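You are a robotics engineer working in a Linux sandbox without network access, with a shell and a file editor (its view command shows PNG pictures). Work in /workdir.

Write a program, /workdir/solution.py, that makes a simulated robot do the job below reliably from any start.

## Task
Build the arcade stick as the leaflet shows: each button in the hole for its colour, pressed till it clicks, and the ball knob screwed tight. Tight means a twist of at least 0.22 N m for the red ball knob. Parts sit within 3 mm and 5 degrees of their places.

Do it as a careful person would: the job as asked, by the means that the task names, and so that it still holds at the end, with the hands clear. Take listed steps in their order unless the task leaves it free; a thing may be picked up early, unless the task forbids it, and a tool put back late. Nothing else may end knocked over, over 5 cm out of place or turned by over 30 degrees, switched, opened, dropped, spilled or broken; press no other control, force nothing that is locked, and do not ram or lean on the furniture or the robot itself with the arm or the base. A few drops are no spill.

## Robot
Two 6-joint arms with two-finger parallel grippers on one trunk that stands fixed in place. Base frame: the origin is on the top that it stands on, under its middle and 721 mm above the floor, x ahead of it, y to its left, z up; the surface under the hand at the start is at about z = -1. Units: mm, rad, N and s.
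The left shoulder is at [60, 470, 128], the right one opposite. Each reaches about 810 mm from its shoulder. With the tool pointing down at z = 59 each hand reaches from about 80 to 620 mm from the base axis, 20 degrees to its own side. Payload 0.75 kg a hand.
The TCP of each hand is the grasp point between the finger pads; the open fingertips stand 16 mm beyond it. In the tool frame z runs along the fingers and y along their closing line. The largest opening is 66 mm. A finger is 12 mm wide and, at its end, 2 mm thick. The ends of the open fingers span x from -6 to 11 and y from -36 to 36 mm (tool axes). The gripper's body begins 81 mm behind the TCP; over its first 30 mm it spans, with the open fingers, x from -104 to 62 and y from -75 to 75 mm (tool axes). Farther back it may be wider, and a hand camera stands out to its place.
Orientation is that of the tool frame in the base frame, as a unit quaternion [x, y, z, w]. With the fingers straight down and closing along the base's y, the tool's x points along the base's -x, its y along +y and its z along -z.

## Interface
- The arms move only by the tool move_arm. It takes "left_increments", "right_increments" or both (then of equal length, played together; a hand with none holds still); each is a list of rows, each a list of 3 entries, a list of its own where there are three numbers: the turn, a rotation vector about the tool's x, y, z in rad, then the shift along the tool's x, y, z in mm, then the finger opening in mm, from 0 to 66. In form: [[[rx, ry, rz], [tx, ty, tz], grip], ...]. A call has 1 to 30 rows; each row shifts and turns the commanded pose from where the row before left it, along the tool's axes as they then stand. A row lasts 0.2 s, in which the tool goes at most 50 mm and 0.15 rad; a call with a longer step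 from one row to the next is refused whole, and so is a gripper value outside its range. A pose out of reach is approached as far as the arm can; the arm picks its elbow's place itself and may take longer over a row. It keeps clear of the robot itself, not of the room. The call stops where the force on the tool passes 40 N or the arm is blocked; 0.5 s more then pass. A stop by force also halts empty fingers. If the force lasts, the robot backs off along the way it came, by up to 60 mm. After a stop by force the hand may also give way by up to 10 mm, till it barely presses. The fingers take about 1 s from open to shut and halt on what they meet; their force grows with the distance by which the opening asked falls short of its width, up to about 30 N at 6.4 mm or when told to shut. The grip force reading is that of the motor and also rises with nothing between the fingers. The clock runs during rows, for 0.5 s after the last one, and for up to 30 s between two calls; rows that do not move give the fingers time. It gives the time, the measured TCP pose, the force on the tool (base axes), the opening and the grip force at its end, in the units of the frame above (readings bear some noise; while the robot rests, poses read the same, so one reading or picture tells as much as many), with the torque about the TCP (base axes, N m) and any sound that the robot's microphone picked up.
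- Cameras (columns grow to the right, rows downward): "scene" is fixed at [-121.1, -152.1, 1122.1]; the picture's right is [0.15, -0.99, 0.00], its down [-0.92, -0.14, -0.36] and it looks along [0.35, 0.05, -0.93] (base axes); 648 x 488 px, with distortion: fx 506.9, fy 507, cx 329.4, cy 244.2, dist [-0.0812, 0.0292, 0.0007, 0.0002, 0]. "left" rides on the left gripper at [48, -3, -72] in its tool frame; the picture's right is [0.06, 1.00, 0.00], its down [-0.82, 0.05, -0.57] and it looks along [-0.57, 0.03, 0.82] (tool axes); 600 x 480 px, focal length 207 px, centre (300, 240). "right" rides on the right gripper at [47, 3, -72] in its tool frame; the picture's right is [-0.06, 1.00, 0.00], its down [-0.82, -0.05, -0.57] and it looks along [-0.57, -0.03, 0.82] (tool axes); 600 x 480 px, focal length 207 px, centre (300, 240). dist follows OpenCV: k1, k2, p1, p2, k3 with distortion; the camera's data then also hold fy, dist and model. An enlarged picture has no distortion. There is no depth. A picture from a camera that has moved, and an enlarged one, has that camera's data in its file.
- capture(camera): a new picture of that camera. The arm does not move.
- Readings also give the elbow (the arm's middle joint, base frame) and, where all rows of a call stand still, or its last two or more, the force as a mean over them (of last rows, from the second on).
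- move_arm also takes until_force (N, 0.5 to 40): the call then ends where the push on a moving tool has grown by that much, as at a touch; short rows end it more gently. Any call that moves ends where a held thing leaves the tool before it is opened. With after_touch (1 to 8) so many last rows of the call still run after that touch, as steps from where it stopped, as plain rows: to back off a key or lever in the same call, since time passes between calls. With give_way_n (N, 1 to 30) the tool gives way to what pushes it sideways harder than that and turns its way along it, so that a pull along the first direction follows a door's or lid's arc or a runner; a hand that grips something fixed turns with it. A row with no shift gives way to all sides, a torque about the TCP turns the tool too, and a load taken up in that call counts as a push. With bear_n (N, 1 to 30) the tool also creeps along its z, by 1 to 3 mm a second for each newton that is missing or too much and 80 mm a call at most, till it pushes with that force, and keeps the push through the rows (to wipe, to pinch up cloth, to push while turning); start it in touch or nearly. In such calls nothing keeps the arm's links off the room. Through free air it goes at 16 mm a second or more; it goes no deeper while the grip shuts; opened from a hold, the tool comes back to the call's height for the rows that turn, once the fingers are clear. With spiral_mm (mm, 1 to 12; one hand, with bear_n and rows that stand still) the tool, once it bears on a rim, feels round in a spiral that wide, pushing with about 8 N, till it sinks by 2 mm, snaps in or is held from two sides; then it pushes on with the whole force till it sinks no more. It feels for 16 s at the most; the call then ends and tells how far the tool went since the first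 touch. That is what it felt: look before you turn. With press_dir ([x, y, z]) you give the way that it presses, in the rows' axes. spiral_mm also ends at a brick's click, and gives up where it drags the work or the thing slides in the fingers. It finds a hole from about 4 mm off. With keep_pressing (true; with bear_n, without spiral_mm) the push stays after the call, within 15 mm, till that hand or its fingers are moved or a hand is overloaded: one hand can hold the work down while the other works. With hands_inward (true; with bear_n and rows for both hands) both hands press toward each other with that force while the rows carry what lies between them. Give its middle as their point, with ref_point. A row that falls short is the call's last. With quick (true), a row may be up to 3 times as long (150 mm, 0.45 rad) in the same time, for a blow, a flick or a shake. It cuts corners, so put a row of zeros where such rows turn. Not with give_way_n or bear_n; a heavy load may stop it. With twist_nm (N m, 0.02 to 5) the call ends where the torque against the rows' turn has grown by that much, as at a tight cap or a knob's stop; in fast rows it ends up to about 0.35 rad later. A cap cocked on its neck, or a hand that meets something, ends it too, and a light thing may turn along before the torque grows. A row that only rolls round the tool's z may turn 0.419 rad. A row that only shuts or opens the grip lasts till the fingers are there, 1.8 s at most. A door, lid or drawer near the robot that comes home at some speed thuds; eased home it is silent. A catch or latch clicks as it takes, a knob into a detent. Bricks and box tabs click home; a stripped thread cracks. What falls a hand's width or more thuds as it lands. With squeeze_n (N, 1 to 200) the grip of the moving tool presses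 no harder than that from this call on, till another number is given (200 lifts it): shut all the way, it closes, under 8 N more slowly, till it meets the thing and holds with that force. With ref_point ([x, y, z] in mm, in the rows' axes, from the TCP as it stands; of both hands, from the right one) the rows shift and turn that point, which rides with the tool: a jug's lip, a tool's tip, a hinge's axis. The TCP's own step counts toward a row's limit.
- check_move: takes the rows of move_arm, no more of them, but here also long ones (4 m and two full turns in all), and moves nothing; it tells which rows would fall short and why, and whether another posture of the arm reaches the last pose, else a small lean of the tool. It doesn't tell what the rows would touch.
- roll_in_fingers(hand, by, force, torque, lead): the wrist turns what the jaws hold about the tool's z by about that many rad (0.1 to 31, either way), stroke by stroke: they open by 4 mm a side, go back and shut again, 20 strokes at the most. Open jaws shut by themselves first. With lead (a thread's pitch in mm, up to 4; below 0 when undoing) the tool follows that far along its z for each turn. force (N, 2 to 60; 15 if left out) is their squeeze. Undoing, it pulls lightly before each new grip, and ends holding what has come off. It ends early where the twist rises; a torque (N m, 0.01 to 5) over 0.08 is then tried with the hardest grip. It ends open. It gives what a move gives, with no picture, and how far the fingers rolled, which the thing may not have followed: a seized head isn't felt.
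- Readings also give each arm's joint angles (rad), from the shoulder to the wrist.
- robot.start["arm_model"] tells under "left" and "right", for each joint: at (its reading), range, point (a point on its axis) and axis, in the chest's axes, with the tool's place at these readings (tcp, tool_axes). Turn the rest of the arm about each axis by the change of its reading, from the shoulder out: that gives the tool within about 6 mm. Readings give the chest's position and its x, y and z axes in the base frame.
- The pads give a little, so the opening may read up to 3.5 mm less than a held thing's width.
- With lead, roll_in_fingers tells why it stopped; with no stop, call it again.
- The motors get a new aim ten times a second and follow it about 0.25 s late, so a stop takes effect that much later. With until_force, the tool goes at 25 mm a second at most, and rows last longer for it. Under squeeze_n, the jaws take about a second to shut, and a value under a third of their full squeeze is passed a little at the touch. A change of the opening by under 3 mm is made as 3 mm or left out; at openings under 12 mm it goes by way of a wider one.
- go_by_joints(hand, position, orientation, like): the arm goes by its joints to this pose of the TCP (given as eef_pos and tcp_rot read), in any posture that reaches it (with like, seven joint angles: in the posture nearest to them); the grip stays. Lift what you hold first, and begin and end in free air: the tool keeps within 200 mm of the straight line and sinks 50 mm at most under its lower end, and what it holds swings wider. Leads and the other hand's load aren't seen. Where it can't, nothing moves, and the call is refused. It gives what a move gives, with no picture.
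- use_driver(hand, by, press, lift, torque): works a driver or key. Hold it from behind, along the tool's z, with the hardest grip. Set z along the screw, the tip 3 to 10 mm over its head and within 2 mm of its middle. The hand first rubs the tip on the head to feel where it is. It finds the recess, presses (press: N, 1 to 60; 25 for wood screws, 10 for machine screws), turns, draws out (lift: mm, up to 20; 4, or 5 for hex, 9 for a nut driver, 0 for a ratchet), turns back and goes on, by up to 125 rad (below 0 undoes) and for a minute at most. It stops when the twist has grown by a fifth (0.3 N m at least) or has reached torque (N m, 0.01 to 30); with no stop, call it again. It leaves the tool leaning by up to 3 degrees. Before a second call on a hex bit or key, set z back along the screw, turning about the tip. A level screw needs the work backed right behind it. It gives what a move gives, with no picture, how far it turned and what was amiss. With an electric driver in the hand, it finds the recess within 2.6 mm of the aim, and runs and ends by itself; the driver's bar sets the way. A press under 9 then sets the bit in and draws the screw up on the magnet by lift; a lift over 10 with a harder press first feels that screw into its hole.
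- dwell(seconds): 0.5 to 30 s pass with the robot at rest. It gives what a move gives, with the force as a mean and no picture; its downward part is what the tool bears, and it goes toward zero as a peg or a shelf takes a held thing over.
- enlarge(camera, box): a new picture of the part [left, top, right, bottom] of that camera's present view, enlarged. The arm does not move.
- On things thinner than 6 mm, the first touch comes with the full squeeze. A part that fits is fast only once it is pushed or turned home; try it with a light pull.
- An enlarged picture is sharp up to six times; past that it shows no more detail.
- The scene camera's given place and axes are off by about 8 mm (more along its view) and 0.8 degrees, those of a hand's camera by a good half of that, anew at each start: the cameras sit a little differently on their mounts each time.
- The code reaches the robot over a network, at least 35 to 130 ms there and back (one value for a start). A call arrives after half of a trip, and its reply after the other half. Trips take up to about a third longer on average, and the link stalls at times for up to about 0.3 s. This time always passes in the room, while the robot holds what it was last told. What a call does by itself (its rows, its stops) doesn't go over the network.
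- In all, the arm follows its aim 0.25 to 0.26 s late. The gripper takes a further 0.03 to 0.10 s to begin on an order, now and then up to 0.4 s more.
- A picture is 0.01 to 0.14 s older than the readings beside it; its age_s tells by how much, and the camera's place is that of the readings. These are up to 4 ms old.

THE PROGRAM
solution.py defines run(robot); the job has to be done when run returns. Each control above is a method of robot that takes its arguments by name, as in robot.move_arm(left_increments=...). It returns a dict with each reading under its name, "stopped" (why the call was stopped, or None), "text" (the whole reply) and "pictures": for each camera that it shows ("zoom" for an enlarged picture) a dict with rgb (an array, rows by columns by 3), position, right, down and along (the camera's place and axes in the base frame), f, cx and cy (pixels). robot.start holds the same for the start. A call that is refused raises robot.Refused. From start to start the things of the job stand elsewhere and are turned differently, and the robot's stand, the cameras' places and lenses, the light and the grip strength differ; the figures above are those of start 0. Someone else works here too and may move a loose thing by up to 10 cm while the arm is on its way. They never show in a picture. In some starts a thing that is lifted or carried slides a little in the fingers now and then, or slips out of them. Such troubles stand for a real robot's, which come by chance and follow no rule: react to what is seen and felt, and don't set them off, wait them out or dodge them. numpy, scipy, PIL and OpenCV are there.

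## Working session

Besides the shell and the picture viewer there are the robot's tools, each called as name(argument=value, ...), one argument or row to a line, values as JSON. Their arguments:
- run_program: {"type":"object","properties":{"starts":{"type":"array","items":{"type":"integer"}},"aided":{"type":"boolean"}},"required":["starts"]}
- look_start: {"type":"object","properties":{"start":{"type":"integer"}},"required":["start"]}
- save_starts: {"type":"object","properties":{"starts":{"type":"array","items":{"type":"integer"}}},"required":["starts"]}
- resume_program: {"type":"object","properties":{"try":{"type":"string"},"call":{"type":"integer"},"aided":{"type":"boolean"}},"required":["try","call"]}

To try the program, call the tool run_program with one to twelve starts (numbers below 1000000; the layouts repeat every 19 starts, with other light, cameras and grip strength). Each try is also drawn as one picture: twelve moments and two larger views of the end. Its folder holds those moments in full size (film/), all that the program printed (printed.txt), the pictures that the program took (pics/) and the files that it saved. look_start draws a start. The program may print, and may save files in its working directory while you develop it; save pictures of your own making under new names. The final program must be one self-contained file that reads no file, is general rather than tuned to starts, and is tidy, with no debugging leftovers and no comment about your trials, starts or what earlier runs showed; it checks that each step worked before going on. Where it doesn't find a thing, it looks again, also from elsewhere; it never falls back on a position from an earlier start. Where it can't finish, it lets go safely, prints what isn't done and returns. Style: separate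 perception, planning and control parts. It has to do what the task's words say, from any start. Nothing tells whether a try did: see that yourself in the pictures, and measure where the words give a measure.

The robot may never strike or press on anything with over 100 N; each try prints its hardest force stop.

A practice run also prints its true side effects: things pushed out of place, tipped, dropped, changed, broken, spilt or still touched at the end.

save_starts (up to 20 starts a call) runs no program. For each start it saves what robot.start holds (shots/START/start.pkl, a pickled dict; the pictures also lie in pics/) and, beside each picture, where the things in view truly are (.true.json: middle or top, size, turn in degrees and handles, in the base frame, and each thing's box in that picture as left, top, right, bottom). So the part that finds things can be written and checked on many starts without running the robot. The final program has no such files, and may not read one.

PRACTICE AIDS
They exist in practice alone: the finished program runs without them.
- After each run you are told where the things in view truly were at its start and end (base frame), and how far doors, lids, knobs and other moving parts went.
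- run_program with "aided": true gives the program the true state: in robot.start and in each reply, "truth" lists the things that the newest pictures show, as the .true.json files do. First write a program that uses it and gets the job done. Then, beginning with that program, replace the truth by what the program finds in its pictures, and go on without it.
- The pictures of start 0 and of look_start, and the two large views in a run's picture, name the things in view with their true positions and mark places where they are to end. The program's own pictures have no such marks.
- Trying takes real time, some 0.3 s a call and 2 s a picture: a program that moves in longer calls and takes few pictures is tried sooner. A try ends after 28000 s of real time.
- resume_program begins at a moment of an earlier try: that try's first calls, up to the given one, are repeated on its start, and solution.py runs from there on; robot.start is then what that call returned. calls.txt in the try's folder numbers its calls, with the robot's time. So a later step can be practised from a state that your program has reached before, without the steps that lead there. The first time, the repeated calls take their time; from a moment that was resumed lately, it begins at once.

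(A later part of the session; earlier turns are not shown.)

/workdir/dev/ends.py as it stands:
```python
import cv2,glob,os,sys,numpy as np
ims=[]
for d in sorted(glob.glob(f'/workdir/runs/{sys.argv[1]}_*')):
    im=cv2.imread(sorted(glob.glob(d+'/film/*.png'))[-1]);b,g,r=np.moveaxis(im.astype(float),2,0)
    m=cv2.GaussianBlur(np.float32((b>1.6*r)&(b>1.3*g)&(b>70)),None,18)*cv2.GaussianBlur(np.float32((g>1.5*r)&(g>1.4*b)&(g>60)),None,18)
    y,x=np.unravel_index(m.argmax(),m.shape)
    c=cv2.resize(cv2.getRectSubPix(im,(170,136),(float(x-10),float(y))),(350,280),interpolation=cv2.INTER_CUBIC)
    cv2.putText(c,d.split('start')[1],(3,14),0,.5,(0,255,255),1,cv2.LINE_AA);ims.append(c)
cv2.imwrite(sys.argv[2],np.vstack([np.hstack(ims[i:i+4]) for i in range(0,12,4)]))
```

View /workdir/dev/t.png

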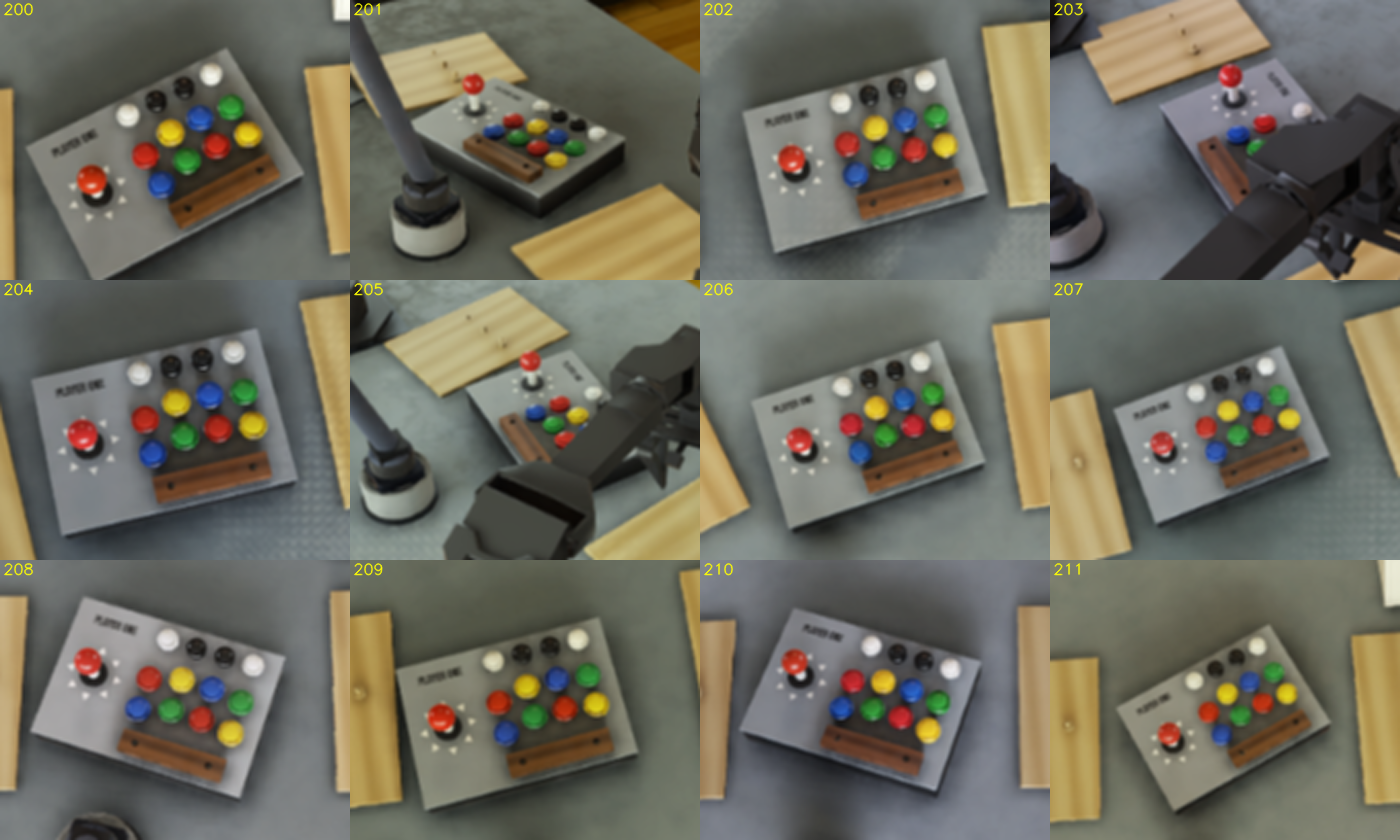

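run_program(
  starts=[212,213,214,215,216,217,218,5007,31416,271828,654321,999983],
)

```text
start 212: the program ran to its end; ended at 936 s after 787 calls; force stops 0; side effects: none; picture: runs/039_start212/film.png
truly, at the start (base frame, mm): arcade stick case middle [285.0, -60.0, 43.0], turned -82.0 degrees; wrist rest middle [327.0, 250.0, 12.0], turned -86.0 degrees; dust washer middle [256.0, 195.0, 13.0], turned -86.0 degrees; shaft sleeve middle [252.0, 249.0, 19.0], turned -86.0 degrees; small white button middle [164.0, 214.0, 21.0], turned -86.0 degrees; small black button middle [157.0, 310.0, 21.0], turned -86.0 degrees; small black button middle [167.0, 166.0, 21.0], turned -86.0 degrees; small white button middle [161.0, 262.0, 21.0], turned -86.0 degrees; large red button middle [358.0, -408.0, 21.0], turned -79.0 degrees; large yellow button middle [255.0, -301.0, 21.0], turned -79.0 degrees; large blue button middle [426.0, -332.0, 21.0], turned -79.0 degrees; large green button middle [278.0, -423.0, 21.0], turned -79.0 degrees; large blue button middle [334.0, -286.0, 21.0], turned -79.0 degrees; large green button middle [414.0, -271.0, 21.0], turned -79.0 degrees; large red button middle [266.0, -362.0, 21.0], turned -79.0 degrees; large yellow button middle [346.0, -347.0, 21.0], turned -79.0 degrees
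truly, at the end (base frame, mm): arcade stick case middle [285.0, -60.0, 43.0], turned -82.0 degrees; wrist rest middle [216.0, -114.0, 52.0], turned -82.0 degrees; dust washer middle [272.0, 32.0, 46.0], turned -97.0 degrees; shaft sleeve middle [272.0, 31.0, 63.0], turned -73.0 degrees; small white button middle [356.0, -38.0, 41.0], turned -112.0 degrees; small black button middle [367.0, -117.0, 41.0], turned -63.0 degrees; small black button middle [362.0, -78.0, 41.0], turned -107.0 degrees; small white button middle [372.0, -157.0, 41.0], turned -94.0 degrees; large red button middle [276.0, -127.0, 41.0], turned -7.0 degrees; large yellow button middle [314.0, -80.0, 41.0], turned -51.0 degrees; large blue button middle [253.0, -46.0, 41.0], turned -142.0 degrees; large green button middle [270.0, -86.0, 41.0], turned -3.0 degrees; large blue button middle [319.0, -121.0, 41.0], turned -18.0 degrees; large green button middle [319.0, -164.0, 41.0], turned -18.0 degrees; large red button middle [296.0, -40.0, 41.0], turned -125.0 degrees; large yellow button middle [275.0, -170.0, 41.0], turned -91.0 degrees
large red button: it is not where it was seen
ball knob: tightened with 0.50 N m
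The arcade stick is built.

start 213: the program ran to its end; ended at 992 s after 803 calls; force stops 0; side effects: none; picture: runs/039_start213/film.png
truly, at the start (base frame, mm): arcade stick case middle [342.0, -26.0, 40.0], turned -76.0 degrees; wrist rest middle [393.0, 309.0, 8.0], turned -82.0 degrees; dust washer middle [321.0, 247.0, 9.0], turned -82.0 degrees; shaft sleeve middle [314.0, 304.0, 15.0], turned -82.0 degrees; small white button middle [224.0, 261.0, 17.0], turned -82.0 degrees; small black button middle [211.0, 362.0, 17.0], turned -82.0 degrees; small black button middle [230.0, 211.0, 17.0], turned -82.0 degrees; small white button middle [217.0, 311.0, 17.0], turned -82.0 degrees; large red button middle [380.0, -391.0, 16.0], turned -81.0 degrees; large yellow button middle [291.0, -282.0, 16.0], turned -81.0 degrees; large blue button middle [441.0, -320.0, 16.0], turned -81.0 degrees; large green button middle [310.0, -402.0, 16.0], turned -81.0 degrees; large blue button middle [361.0, -271.0, 16.0], turned -81.0 degrees; large green button middle [431.0, -259.0, 16.0], turned -81.0 degrees; large red button middle [300.0, -342.0, 16.0], turned -81.0 degrees; large yellow button middle [370.0, -331.0, 16.0], turned -81.0 degrees
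truly, at the end (base frame, mm): arcade stick case middle [342.0, -26.0, 40.0], turned -76.0 degrees; wrist rest middle [275.0, -91.0, 50.0], turned -76.0 degrees; dust washer middle [319.0, 68.0, 43.0], turned -30.0 degrees; shaft sleeve middle [319.0, 68.0, 61.0], turned -85.0 degrees; small white button middle [414.0, 4.0, 38.0], turned -105.0 degrees; small black button middle [434.0, -77.0, 38.0], turned -94.0 degrees; small black button middle [424.0, -37.0, 38.0], turned 162.0 degrees; small white button middle [444.0, -118.0, 38.0], turned -69.0 degrees; large red button middle [340.0, -98.0, 38.0], turned -2.0 degrees; large yellow button middle [374.0, -44.0, 38.0], turned -15.0 degrees; large blue button middle [307.0, -15.0, 38.0], turned -113.0 degrees; large green button middle [329.0, -55.0, 38.0], turned -60.0 degrees; large blue button middle [385.0, -87.0, 38.0], turned -84.0 degrees; large green button middle [389.0, -132.0, 38.0], turned -14.0 degrees; large red button middle [352.0, -4.0, 38.0], turned -119.0 degrees; large yellow button middle [344.0, -143.0, 38.0], turned -97.0 degrees
ball knob: tightened with 0.64 N m
The arcade stick is built.

start 214: the program ran to its end; ended at 980 s after 800 calls; force stops 0; side effects: none; picture: runs/039_start214/film.png
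truly, at the start (base frame, mm): arcade stick case middle [309.0, -46.0, 39.0], turned -62.0 degrees; wrist rest middle [343.0, 284.0, 9.0], turned -82.0 degrees; dust washer middle [275.0, 224.0, 10.0], turned -82.0 degrees; shaft sleeve middle [268.0, 280.0, 16.0], turned -82.0 degrees; small white button middle [181.0, 239.0, 17.0], turned -82.0 degrees; small black button middle [169.0, 335.0, 17.0], turned -82.0 degrees; small black button middle [188.0, 191.0, 17.0], turned -82.0 degrees; small white button middle [175.0, 287.0, 17.0], turned -82.0 degrees; large red button middle [394.0, -395.0, 17.0], turned -76.0 degrees; large yellow button middle [291.0, -295.0, 17.0], turned -76.0 degrees; large blue button middle [452.0, -318.0, 17.0], turned -76.0 degrees; large green button middle [321.0, -414.0, 17.0], turned -76.0 degrees; large blue button middle [364.0, -277.0, 17.0], turned -76.0 degrees; large green button middle [437.0, -258.0, 17.0], turned -76.0 degrees; large red button middle [306.0, -354.0, 17.0], turned -76.0 degrees; large yellow button middle [379.0, -336.0, 17.0], turned -76.0 degrees
truly, at the end (base frame, mm): arcade stick case middle [309.0, -46.0, 39.0], turned -62.0 degrees; wrist rest middle [262.0, -121.0, 49.0], turned -62.0 degrees; dust washer middle [266.0, 37.0, 43.0], turned -68.0 degrees; shaft sleeve middle [267.0, 36.0, 60.0], turned -84.0 degrees; small white button middle [370.0, -1.0, 38.0], turned -48.0 degrees; small black button middle [407.0, -72.0, 38.0], turned -97.0 degrees; small black button middle [388.0, -36.0, 38.0], turned -72.0 degrees; small white button middle [426.0, -108.0, 38.0], turned -88.0 degrees; large red button middle [324.0, -113.0, 38.0], turned -157.0 degrees; large yellow button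 middle [343.0, -55.0, 38.0], turned -139.0 degrees; large blue button middle [274.0, -44.0, 38.0], turned -122.0 degrees; large green button middle [304.0, -76.0, 38.0], turned -131.0 degrees; large blue button middle [363.0, -93.0, 38.0], turned -176.0 degrees; large green button middle [377.0, -133.0, 38.0], turned -29.0 degrees; large red button middle [313.0, -23.0, 38.0], turned -103.0 degrees; large yellow button middle [338.0, -154.0, 38.0], turned -71.0 degrees
ball knob: tightened with 0.50 N m
The arcade stick is built.

start 215: the program ran to its end; ended at 913 s after 769 calls; force stops 0; side effects: none; picture: runs/039_start215/film.png
truly, at the start (base frame, mm): arcade stick case middle [261.0, 31.0, 36.0], turned -114.0 degrees; wrist rest middle [396.0, 338.0, 6.0], turned -98.0 degrees; dust washer middle [318.0, 301.0, 7.0], turned -98.0 degrees; shaft sleeve middle [326.0, 353.0, 13.0], turned -98.0 degrees; small white button middle [237.0, 338.0, 15.0], turned -98.0 degrees; small black button middle [250.0, 429.0, 15.0], turned -98.0 degrees; small black button middle [230.0, 293.0, 15.0], turned -98.0 degrees; small white button middle [244.0, 384.0, 15.0], turned -98.0 degrees; large red button middle [172.0, -293.0, 15.0], turned -100.0 degrees; large yellow button middle [121.0, -166.0, 15.0], turned -100.0 degrees; large blue button middle [254.0, -249.0, 15.0], turned -100.0 degrees; large green button middle [100.0, -280.0, 15.0], turned -100.0 degrees; large blue button middle [193.0, -179.0, 15.0], turned -100.0 degrees; large green button middle [265.0, -192.0, 15.0], turned -100.0 degrees; large red button middle [111.0, -223.0, 15.0], turned -100.0 degrees; large yellow button middle [183.0, -236.0, 15.0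], turned -100.0 degrees
truly, at the end (base frame, mm): arcade stick case middle [261.0, 32.0, 36.0], turned -113.0 degrees; wrist rest middle [177.0, 21.0, 45.0], turned -113.0 degrees; dust washer middle [295.0, 113.0, 39.0], turned -29.0 degrees; shaft sleeve middle [296.0, 113.0, 55.0], turned -85.0 degrees; small white button middle [330.0, 15.0, 34.0], turned -62.0 degrees; small black button middle [300.0, -56.0, 34.0], turned -92.0 degrees; small black button middle [315.0, -20.0, 34.0], turned -93.0 degrees; small white button middle [285.0, -91.0, 34.0], turned -173.0 degrees; large red button middle [220.0, -19.0, 34.0], turned -69.0 degrees; large yellow button middle [275.0, 1.0, 34.0], turned -102.0 degrees; large blue button middle [241.0, 59.0, 34.0], turned -37.0 degrees; large green button middle [236.0, 18.0, 34.0], turned -80.0 degrees; large blue button middle [259.0, -36.0, 34.0], turned -123.0 degrees; large green button middle [238.0, -70.0, 34.0], turned -107.0 degrees; large red button middle [280.0, 43.0, 34.0], turned -123.0 degrees; large yellow button middle [199.0, -54.0, 34.0], turned -82.0 degrees
ball knob: tightened with 0.33 N m
The arcade stick is built.

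start 216: the program ran to its end; ended at 947 s after 768 calls; force stops 0; side effects: none; picture: runs/039_start216/film.png
truly, at the start (base frame, mm): arcade stick case middle [298.0, 32.0, 42.0], turned -71.0 degrees; wrist rest middle [383.0, 313.0, 13.0], turned -85.0 degrees; dust washer middle [315.0, 259.0, 14.0], turned -85.0 degrees; shaft sleeve middle [311.0, 311.0, 20.0], turned -85.0 degrees; small white button middle [227.0, 276.0, 21.0], turned -85.0 degrees; small black button middle [219.0, 368.0, 21.0], turned -85.0 degrees; small black button middle [231.0, 230.0, 21.0], turned -85.0 degrees; small white button middle [223.0, 322.0, 21.0], turned -85.0 degrees; large red button middle [334.0, -351.0, 21.0], turned -85.0 degrees; large yellow button middle [249.0, -244.0, 21.0], turned -85.0 degrees; large blue button middle [405.0, -287.0, 21.0], turned -85.0 degrees; large green button middle [259.0, -358.0, 21.0], turned -85.0 degrees; large blue button middle [324.0, -237.0, 21.0], turned -85.0 degrees; large green button middle [400.0, -230.0, 21.0], turned -85.0 degrees; large red button middle [254.0, -301.0, 21.0], turned -85.0 degrees; large yellow button middle [329.0, -294.0, 21.0], turned -85.0 degrees
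truly, at the end (base frame, mm): arcade stick case middle [298.0, 32.0, 42.0], turned -71.0 degrees; wrist rest middle [243.0, -32.0, 51.0], turned -71.0 degrees; dust washer middle [270.0, 116.0, 46.0], turned -24.0 degrees; shaft sleeve middle [270.0, 116.0, 62.0], turned -77.0 degrees; small white button middle [362.0, 66.0, 41.0], turned -62.0 degrees; small black button middle [386.0, -7.0, 41.0], turned -127.0 degrees; small black button middle [374.0, 29.0, 41.0], turned -105.0 degrees; small white button middle [399.0, -43.0, 41.0], turned -54.0 degrees; large red button middle [302.0, -34.0, 41.0], turned -7.0 degrees; large yellow button middle [329.0, 18.0, 41.0], turned -56.0 degrees; large blue button middle [342.0, -20.0, 41.0], turned -44.0 degrees; large green button middle [289.0, 4.0, 41.0], turned -172.0 degrees; large blue button middle [265.0, 39.0, 41.0], turned -144.0 degrees; large green button middle [350.0, -60.0, 41.0], turned -46.0 degrees; large red button middle [305.0, 53.0, 41.0], turned -120.0 degrees; large yellow button middle [310.0, -74.0, 41.0], turned -90.0 degrees
large blue button: it is not where it was seen
ball knob: tightened with 0.41 N m
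The arcade stick is built.

start 217: the program ran to its end; ended at 975 s after 821 calls; force stops 0; side effects: none; picture: runs/039_start217/film.png
truly, at the start (base frame, mm): arcade stick case middle [330.0, -7.0, 35.0], turned -78.0 degrees; wrist rest middle [381.0, 260.0, 6.0], turned -86.0 degrees; dust washer middle [315.0, 208.0, 7.0], turned -86.0 degrees; shaft sleeve middle [311.0, 260.0, 13.0], turned -86.0 degrees; small white button middle [229.0, 226.0, 14.0], turned -86.0 degrees; small black button middle [222.0, 316.0, 14.0], turned -86.0 degrees; small black button middle [232.0, 182.0, 14.0], turned -86.0 degrees; small white button middle [226.0, 271.0, 14.0], turned -86.0 degrees; large red button middle [383.0, -403.0, 15.0], turned -79.0 degrees; large yellow button middle [292.0, -295.0, 15.0], turned -79.0 degrees; large blue button middle [440.0, -330.0, 15.0], turned -79.0 degrees; large green button middle [315.0, -415.0, 15.0], turned -79.0 degrees; large blue button middle [361.0, -283.0, 15.0], turned -79.0 degrees; large green button middle [429.0, -270.0, 15.0], turned -79.0 degrees; large red button middle [304.0, -355.0, 15.0], turned -79.0 degrees; large yellow button middle [372.0, -343.0, 15.0], turned -79.0 degrees
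truly, at the end (base frame, mm): arcade stick case middle [329.0, -7.0, 35.0], turned -78.0 degrees; wrist rest middle [269.0, -62.0, 44.0], turned -78.0 degrees; dust washer middle [311.0, 78.0, 38.0], turned -90.0 degrees; shaft sleeve middle [311.0, 78.0, 54.0], turned -81.0 degrees; small white button middle [395.0, 19.0, 33.0], turned -105.0 degrees; small black button middle [410.0, -55.0, 33.0], turned -40.0 degrees; small black button middle [402.0, -18.0, 33.0], turned -55.0 degrees; small white button middle [418.0, -91.0, 33.0], turned -86.0 degrees; large red button middle [326.0, -71.0, 33.0], turned -178.0 degrees; large yellow button middle [358.0, -24.0, 33.0], turned -41.0 degrees; large blue button middle [298.0, 4.0, 33.0], turned -155.0 degrees; large green button middle [317.0, -32.0, 33.0], turned 4.0 degrees; large blue button middle [366.0, -62.0, 33.0], turned -45.0 degrees; large green button middle [369.0, -102.0, 33.0], turned -46.0 degrees; large red button middle [339.0, 12.0, 33.0], turned -47.0 degrees; large yellow button middle [328.0, -110.0, 33.0], turned -91.0 degrees
ball knob: tightened with 0.43 N m
The arcade stick is built.

start 218: the program ran to its end; ended at 987 s after 780 calls; force stops 0; side effects: none; picture: runs/039_start218/film.png
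truly, at the start (base frame, mm): arcade stick case middle [293.0, 20.0, 41.0], turned -94.0 degrees; wrist rest middle [377.0, 325.0, 12.0], turned -84.0 degrees; dust washer middle [309.0, 269.0, 12.0], turned -84.0 degrees; shaft sleeve middle [304.0, 322.0, 18.0], turned -84.0 degrees; small white button middle [220.0, 285.0, 20.0], turned -84.0 degrees; small black button middle [210.0, 378.0, 20.0], turned -84.0 degrees; small black button middle [224.0, 239.0, 20.0], turned -84.0 degrees; small white button middle [215.0, 332.0, 20.0], turned -84.0 degrees; large red button middle [310.0, -342.0, 20.0], turned -87.0 degrees; large yellow button middle [222.0, -219.0, 20.0], turned -87.0 degrees; large blue button middle [386.0, -273.0, 20.0], turned -87.0 degrees; large green button middle [230.0, -347.0, 20.0], turned -87.0 degrees; large blue button middle [302.0, -214.0, 20.0], turned -87.0 degrees; large green button middle [382.0, -209.0, 20.0], turned -87.0 degrees; large red button middle [226.0, -283.0, 20.0], turned -87.0 degrees; large yellow button middle [306.0, -278.0, 20.0], turned -87.0 degrees
truly, at the end (base frame, mm): arcade stick case middle [293.0, 20.0, 41.0], turned -94.0 degrees; wrist rest middle [216.0, -19.0, 50.0], turned -94.0 degrees; dust washer middle [299.0, 110.0, 45.0], turned -112.0 degrees; shaft sleeve middle [299.0, 110.0, 61.0], turned -77.0 degrees; small white button middle [366.0, 27.0, 40.0], turned -83.0 degrees; small black button middle [361.0, -50.0, 40.0], turned -71.0 degrees; small black button middle [363.0, -12.0, 40.0], turned -89.0 degrees; small white button middle [358.0, -89.0, 40.0], turned -69.0 degrees; large red button middle [271.0, -43.0, 40.0], turned -109.0 degrees; large yellow button middle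 [317.0, -5.0, 40.0], turned -46.0 degrees; large blue button middle [265.0, 40.0, 40.0], turned -140.0 degrees; large green button middle [274.0, -2.0, 40.0], turned -17.0 degrees; large blue button middle [314.0, -45.0, 40.0], turned -77.0 degrees; large green button middle [306.0, -86.0, 40.0], turned -68.0 degrees; large red button middle [308.0, 37.0, 40.0], turned -142.0 degrees; large yellow button middle [263.0, -83.0, 40.0], turned -32.0 degrees
ball knob: tightened with 0.34 N m
The arcade stick is built.

start 5007: the program ran to its end; ended at 944 s after 809 calls; force stops 0; side effects: none; picture: runs/039_start5007/film.png
truly, at the start (base frame, mm): arcade stick case middle [338.0, 29.0, 42.0], turned -57.0 degrees; wrist rest middle [384.0, 337.0, 11.0], turned -81.0 degrees; dust washer middle [318.0, 275.0, 12.0], turned -81.0 degrees; shaft sleeve middle [309.0, 330.0, 19.0], turned -81.0 degrees; small white button middle [225.0, 286.0, 20.0], turned -81.0 degrees; small black button middle [210.0, 381.0, 20.0], turned -81.0 degrees; small black button middle [233.0, 239.0, 20.0], turned -81.0 degrees; small white button middle [217.0, 334.0, 20.0], turned -81.0 degrees; large red button middle [384.0, -336.0, 20.0], turned -81.0 degrees; large yellow button middle [295.0, -221.0, 20.0], turned -81.0 degrees; large blue button middle [442.0, -262.0, 20.0], turned -81.0 degrees; large green button middle [315.0, -347.0, 20.0], turned -81.0 degrees; large blue button middle [363.0, -210.0, 20.0], turned -81.0 degrees; large green button middle [432.0, -198.0, 20.0], turned -81.0 degrees; large red button middle [305.0, -284.0, 20.0], turned -81.0 degrees; large yellow button middle [374.0, -273.0, 20.0], turned -81.0 degrees
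truly, at the end (base frame, mm): arcade stick case middle [338.0, 29.0, 42.0], turned -57.0 degrees; wrist rest middle [298.0, -49.0, 51.0], turned -57.0 degrees; dust washer middle [289.0, 107.0, 45.0], turned -73.0 degrees; shaft sleeve middle [288.0, 107.0, 62.0], turned -72.0 degrees; small white button middle [394.0, 79.0, 40.0], turned -39.0 degrees; small black button middle [437.0, 12.0, 40.0], turned -90.0 degrees; small black button middle [415.0, 46.0, 40.0], turned -89.0 degrees; small white button middle [459.0, -21.0, 40.0], turned -68.0 degrees; large red button middle [359.0, -36.0, 40.0], turned -166.0 degrees; large yellow button middle [373.0, 23.0, 40.0], turned -170.0 degrees; large blue button middle [303.0, 28.0, 40.0], turned -133.0 degrees; large green button middle [336.0, -1.0, 40.0], turned -156.0 degrees; large blue button middle [396.0, -12.0, 40.0], turned -177.0 degrees; large green button middle [413.0, -51.0, 40.0], turned -37.0 degrees; large red button middle [340.0, 52.0, 40.0], turned -104.0 degrees; large yellow button middle [376.0, -74.0, 40.0], turned -81.0 degrees
ball knob: tightened with 0.39 N m
The arcade stick is built.

start 31416: the program ran to its end; ended at 966 s after 797 calls; force stops 0; side effects: none; picture: runs/039_start31416/film.png
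truly, at the start (base frame, mm): arcade stick case middle [293.0, 20.0, 41.0], turned -94.0 degrees; wrist rest middle [377.0, 325.0, 12.0], turned -84.0 degrees; dust washer middle [309.0, 269.0, 12.0], turned -84.0 degrees; shaft sleeve middle [304.0, 322.0, 18.0], turned -84.0 degrees; small white button middle [220.0, 285.0, 20.0], turned -84.0 degrees; small black button middle [210.0, 378.0, 20.0], turned -84.0 degrees; small black button middle [224.0, 239.0, 20.0], turned -84.0 degrees; small white button middle [215.0, 332.0, 20.0], turned -84.0 degrees; large red button middle [310.0, -342.0, 20.0], turned -87.0 degrees; large yellow button middle [222.0, -219.0, 20.0], turned -87.0 degrees; large blue button middle [386.0, -273.0, 20.0], turned -87.0 degrees; large green button middle [230.0, -347.0, 20.0], turned -87.0 degrees; large blue button middle [302.0, -214.0, 20.0], turned -87.0 degrees; large green button middle [382.0, -209.0, 20.0], turned -87.0 degrees; large red button middle [226.0, -283.0, 20.0], turned -87.0 degrees; large yellow button middle [306.0, -278.0, 20.0], turned -87.0 degrees
truly, at the end (base frame, mm): arcade stick case middle [293.0, 20.0, 41.0], turned -94.0 degrees; wrist rest middle [216.0, -18.0, 50.0], turned -94.0 degrees; dust washer middle [299.0, 109.0, 45.0], turned -112.0 degrees; shaft sleeve middle [298.0, 110.0, 61.0], turned -72.0 degrees; small white button middle [366.0, 27.0, 40.0], turned -81.0 degrees; small black button middle [361.0, -50.0, 40.0], turned -109.0 degrees; small black button middle [363.0, -11.0, 40.0], turned -79.0 degrees; small white button middle [358.0, -89.0, 40.0], turned -110.0 degrees; large red button middle [271.0, -43.0, 40.0], turned -30.0 degrees; large yellow button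 middle [317.0, -5.0, 40.0], turned -45.0 degrees; large blue button middle [265.0, 40.0, 40.0], turned 0.0 degrees; large green button middle [274.0, -2.0, 40.0], turned -17.0 degrees; large blue button middle [314.0, -45.0, 40.0], turned -76.0 degrees; large green button middle [306.0, -86.0, 40.0], turned -68.0 degrees; large red button middle [308.0, 37.0, 40.0], turned -146.0 degrees; large yellow button middle [263.0, -83.0, 40.0], turned -118.0 degrees
ball knob: tightened with 0.37 N m
The arcade stick is built.

start 271828: the program ran to its end; ended at 943 s after 807 calls; force stops 0; side effects: none; picture: runs/039_start271828/film.png
truly, at the start (base frame, mm): arcade stick case middle [348.0, -17.0, 43.0], turned -80.0 degrees; wrist rest middle [375.0, 304.0, 11.0], turned -77.0 degrees; dust washer middle [309.0, 235.0, 12.0], turned -77.0 degrees; shaft sleeve middle [296.0, 292.0, 18.0], turned -77.0 degrees; small white button middle [211.0, 241.0, 20.0], turned -77.0 degrees; small black button middle [188.0, 340.0, 20.0], turned -77.0 degrees; small black button middle [222.0, 192.0, 20.0], turned -77.0 degrees; small white button middle [200.0, 290.0, 20.0], turned -77.0 degrees; large red button middle [388.0, -394.0, 20.0], turned -83.0 degrees; large yellow button middle [295.0, -283.0, 20.0], turned -83.0 degrees; large blue button middle [460.0, -325.0, 20.0], turned -83.0 degrees; large green button middle [309.0, -403.0, 20.0], turned -83.0 degrees; large blue button middle [374.0, -274.0, 20.0], turned -83.0 degrees; large green button middle [453.0, -265.0, 20.0], turned -83.0 degrees; large red button middle [302.0, -343.0, 20.0], turned -83.0 degrees; large yellow button middle [381.0, -334.0, 20.0], turned -83.0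 degrees
truly, at the end (base frame, mm): arcade stick case middle [348.0, -17.0, 43.0], turned -80.0 degrees; wrist rest middle [277.0, -78.0, 53.0], turned -80.0 degrees; dust washer middle [330.0, 78.0, 46.0], turned -10.0 degrees; shaft sleeve middle [331.0, 78.0, 64.0], turned -56.0 degrees; small white button middle [422.0, 9.0, 41.0], turned -64.0 degrees; small black button middle [437.0, -74.0, 41.0], turned -84.0 degrees; small black button middle [430.0, -32.0, 41.0], turned -72.0 degrees; small white button middle [445.0, -115.0, 41.0], turned -77.0 degrees; large red button middle [341.0, -89.0, 41.0], turned -3.0 degrees; large yellow button middle [379.0, -37.0, 41.0], turned -16.0 degrees; large blue button middle [313.0, -4.0, 41.0], turned -141.0 degrees; large green button middle [333.0, -45.0, 41.0], turned -150.0 degrees; large blue button middle [387.0, -81.0, 41.0], turned -55.0 degrees; large green button middle [389.0, -126.0, 41.0], turned -82.0 degrees; large red button middle [359.0, 4.0, 41.0], turned -130.0 degrees; large yellow button middle [343.0, -134.0, 41.0], turned -97.0 degrees
ball knob: tightened with 0.51 N m
The arcade stick is built.

start 654321: the program ran to its end; ended at 929 s after 781 calls; force stops 0; side effects: none; picture: runs/039_start654321/film.png
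truly, at the start (base frame, mm): arcade stick case middle [213.0, -23.0, 40.0], turned -95.0 degrees; wrist rest middle [254.0, 273.0, 11.0], turned -77.0 degrees; dust washer middle [196.0, 210.0, 12.0], turned -77.0 degrees; shaft sleeve middle [183.0, 261.0, 17.0], turned -77.0 degrees; small white button middle [107.0, 214.0, 19.0], turned -77.0 degrees; small black button middle [85.0, 303.0, 19.0], turned -77.0 degrees; small black button middle [117.0, 170.0, 19.0], turned -77.0 degrees; small white button middle [96.0, 259.0, 19.0], turned -77.0 degrees; large red button middle [305.0, -392.0, 19.0], turned -77.0 degrees; large yellow button middle [207.0, -295.0, 19.0], turned -77.0 degrees; large blue button middle [363.0, -318.0, 19.0], turned -77.0 degrees; large green button middle [234.0, -409.0, 19.0], turned -77.0 degrees; large blue button middle [278.0, -278.0, 19.0], turned -77.0 degrees; large green button middle [349.0, -261.0, 19.0], turned -77.0 degrees; large red button middle [220.0, -352.0, 19.0], turned -77.0 degrees; large yellow button middle [292.0, -335.0, 19.0], turned -77.0 degrees
truly, at the end (base frame, mm): arcade stick case middle [213.0, -23.0, 40.0], turned -95.0 degrees; wrist rest middle [137.0, -60.0, 49.0], turned -95.0 degrees; dust washer middle [220.0, 64.0, 43.0], turned -89.0 degrees; shaft sleeve middle [220.0, 64.0, 59.0], turned -63.0 degrees; small white button middle [284.0, -17.0, 38.0], turned -59.0 degrees; small black button middle [278.0, -93.0, 38.0], turned -31.0 degrees; small black button middle [281.0, -55.0, 38.0], turned -34.0 degrees; small white button middle [275.0, -131.0, 38.0], turned -57.0 degrees; large red button middle [191.0, -84.0, 38.0], turned -104.0 degrees; large yellow button middle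 [236.0, -48.0, 38.0], turned -59.0 degrees; large blue button middle [186.0, -4.0, 38.0], turned -171.0 degrees; large green button middle [194.0, -45.0, 38.0], turned -145.0 degrees; large blue button middle [232.0, -88.0, 38.0], turned -61.0 degrees; large green button middle [223.0, -127.0, 38.0], turned -66.0 degrees; large red button middle [227.0, -7.0, 38.0], turned -123.0 degrees; large yellow button middle [182.0, -124.0, 38.0], turned -105.0 degrees
small white button: it is not where it was seen
ball knob: tightened with 0.41 N m
The arcade stick is built.

start 999983: the program ran to its end; ended at 971 s after 815 calls; force stops 0; side effects: none; picture: runs/039_start999983/film.png
truly, at the start (base frame, mm): arcade stick case middle [287.0, -3.0, 35.0], turned -87.0 degrees; wrist rest middle [354.0, 302.0, 7.0], turned -90.0 degrees; dust washer middle [284.0, 255.0, 8.0], turned -90.0 degrees; shaft sleeve middle [284.0, 306.0, 14.0], turned -90.0 degrees; small white button middle [200.0, 278.0, 15.0], turned -90.0 degrees; small black button middle [200.0, 367.0, 15.0], turned -90.0 degrees; small black button middle [201.0, 233.0, 15.0], turned -90.0 degrees; small white button middle [200.0, 323.0, 15.0], turned -90.0 degrees; large red button middle [329.0, -350.0, 15.0], turned -86.0 degrees; large yellow button middle [241.0, -243.0, 15.0], turned -86.0 degrees; large blue button middle [404.0, -287.0, 15.0], turned -86.0 degrees; large green button middle [250.0, -356.0, 15.0], turned -86.0 degrees; large blue button middle [320.0, -237.0, 15.0], turned -86.0 degrees; large green button middle [399.0, -231.0, 15.0], turned -86.0 degrees; large red button middle [246.0, -299.0, 15.0], turned -86.0 degrees; large yellow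 button middle [325.0, -293.0, 15.0], turned -86.0 degrees
truly, at the end (base frame, mm): arcade stick case middle [287.0, -3.0, 35.0], turned -87.0 degrees; wrist rest middle [219.0, -48.0, 44.0], turned -87.0 degrees; dust washer middle [283.0, 82.0, 39.0], turned -105.0 degrees; shaft sleeve middle [283.0, 83.0, 54.0], turned -78.0 degrees; small white button middle [355.0, 12.0, 34.0], turned -11.0 degrees; small black button middle [359.0, -62.0, 34.0], turned -94.0 degrees; small black button middle [357.0, -25.0, 34.0], turned -121.0 degrees; small white button middle [361.0, -99.0, 34.0], turned -116.0 degrees; large red button middle [274.0, -65.0, 34.0], turned -17.0 degrees; large yellow button middle [312.0, -24.0, 34.0], turned -79.0 degrees; large blue button middle [258.0, 12.0, 34.0], turned -106.0 degrees; large green button middle [272.0, -26.0, 34.0], turned -3.0 degrees; large blue button middle [315.0, -63.0, 34.0], turned -60.0 degrees; large green button middle [311.0, -102.0, 34.0], turned -67.0 degrees; large red button middle [299.0, 14.0, 34.0], turned -65.0 degrees; large yellow button middle [270.0, -105.0, 34.0], turned -111.0 degrees
wrist rest: it is not where it was seen
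ball knob: tightened with 0.47 N m
The arcade stick is built.
```

```bash
cd /workdir/dev && python3 ends.py 039 t.png
```

```text
(no output)
```

View /workdir/dev/t.png

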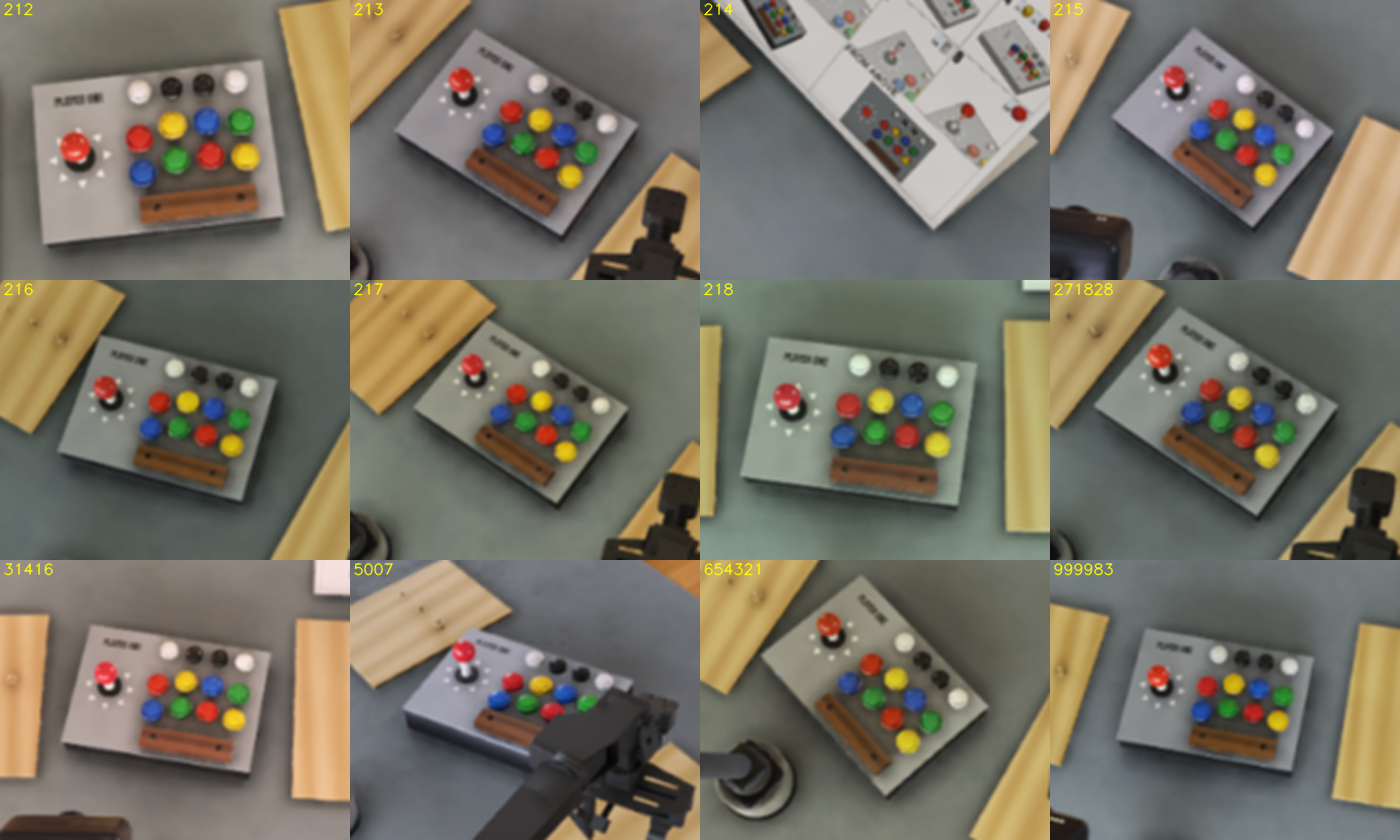

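```bash
cd /workdir/dev && python3 - <<'E'
import cv2,glob,os,numpy as np
d='/workdir/runs/039_start214'
a=cv2.imread(sorted(glob.glob(d+'/film/*.png'))[-1])
f=sorted(glob.glob(d+'/pics/*.png'),key=lambda f:int(os.path.basename(f).split('_')[0]))
cv2.imwrite('t.png',np.hstack([cv2.resize(i,(500,400)) for i in (a,cv2.imread(f[-1]))]))
E
cmp ../solution.py ../runs/039_start214/solution.py && echo same
```

```text
same
```

View /workdir/dev/t.png

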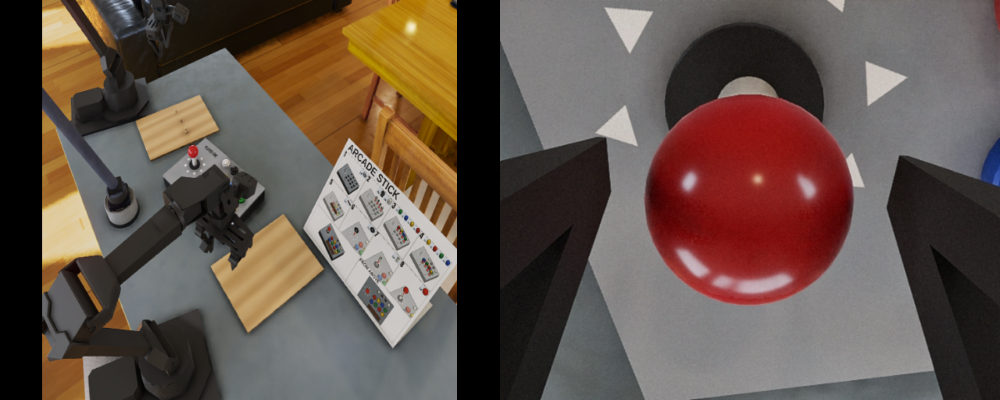

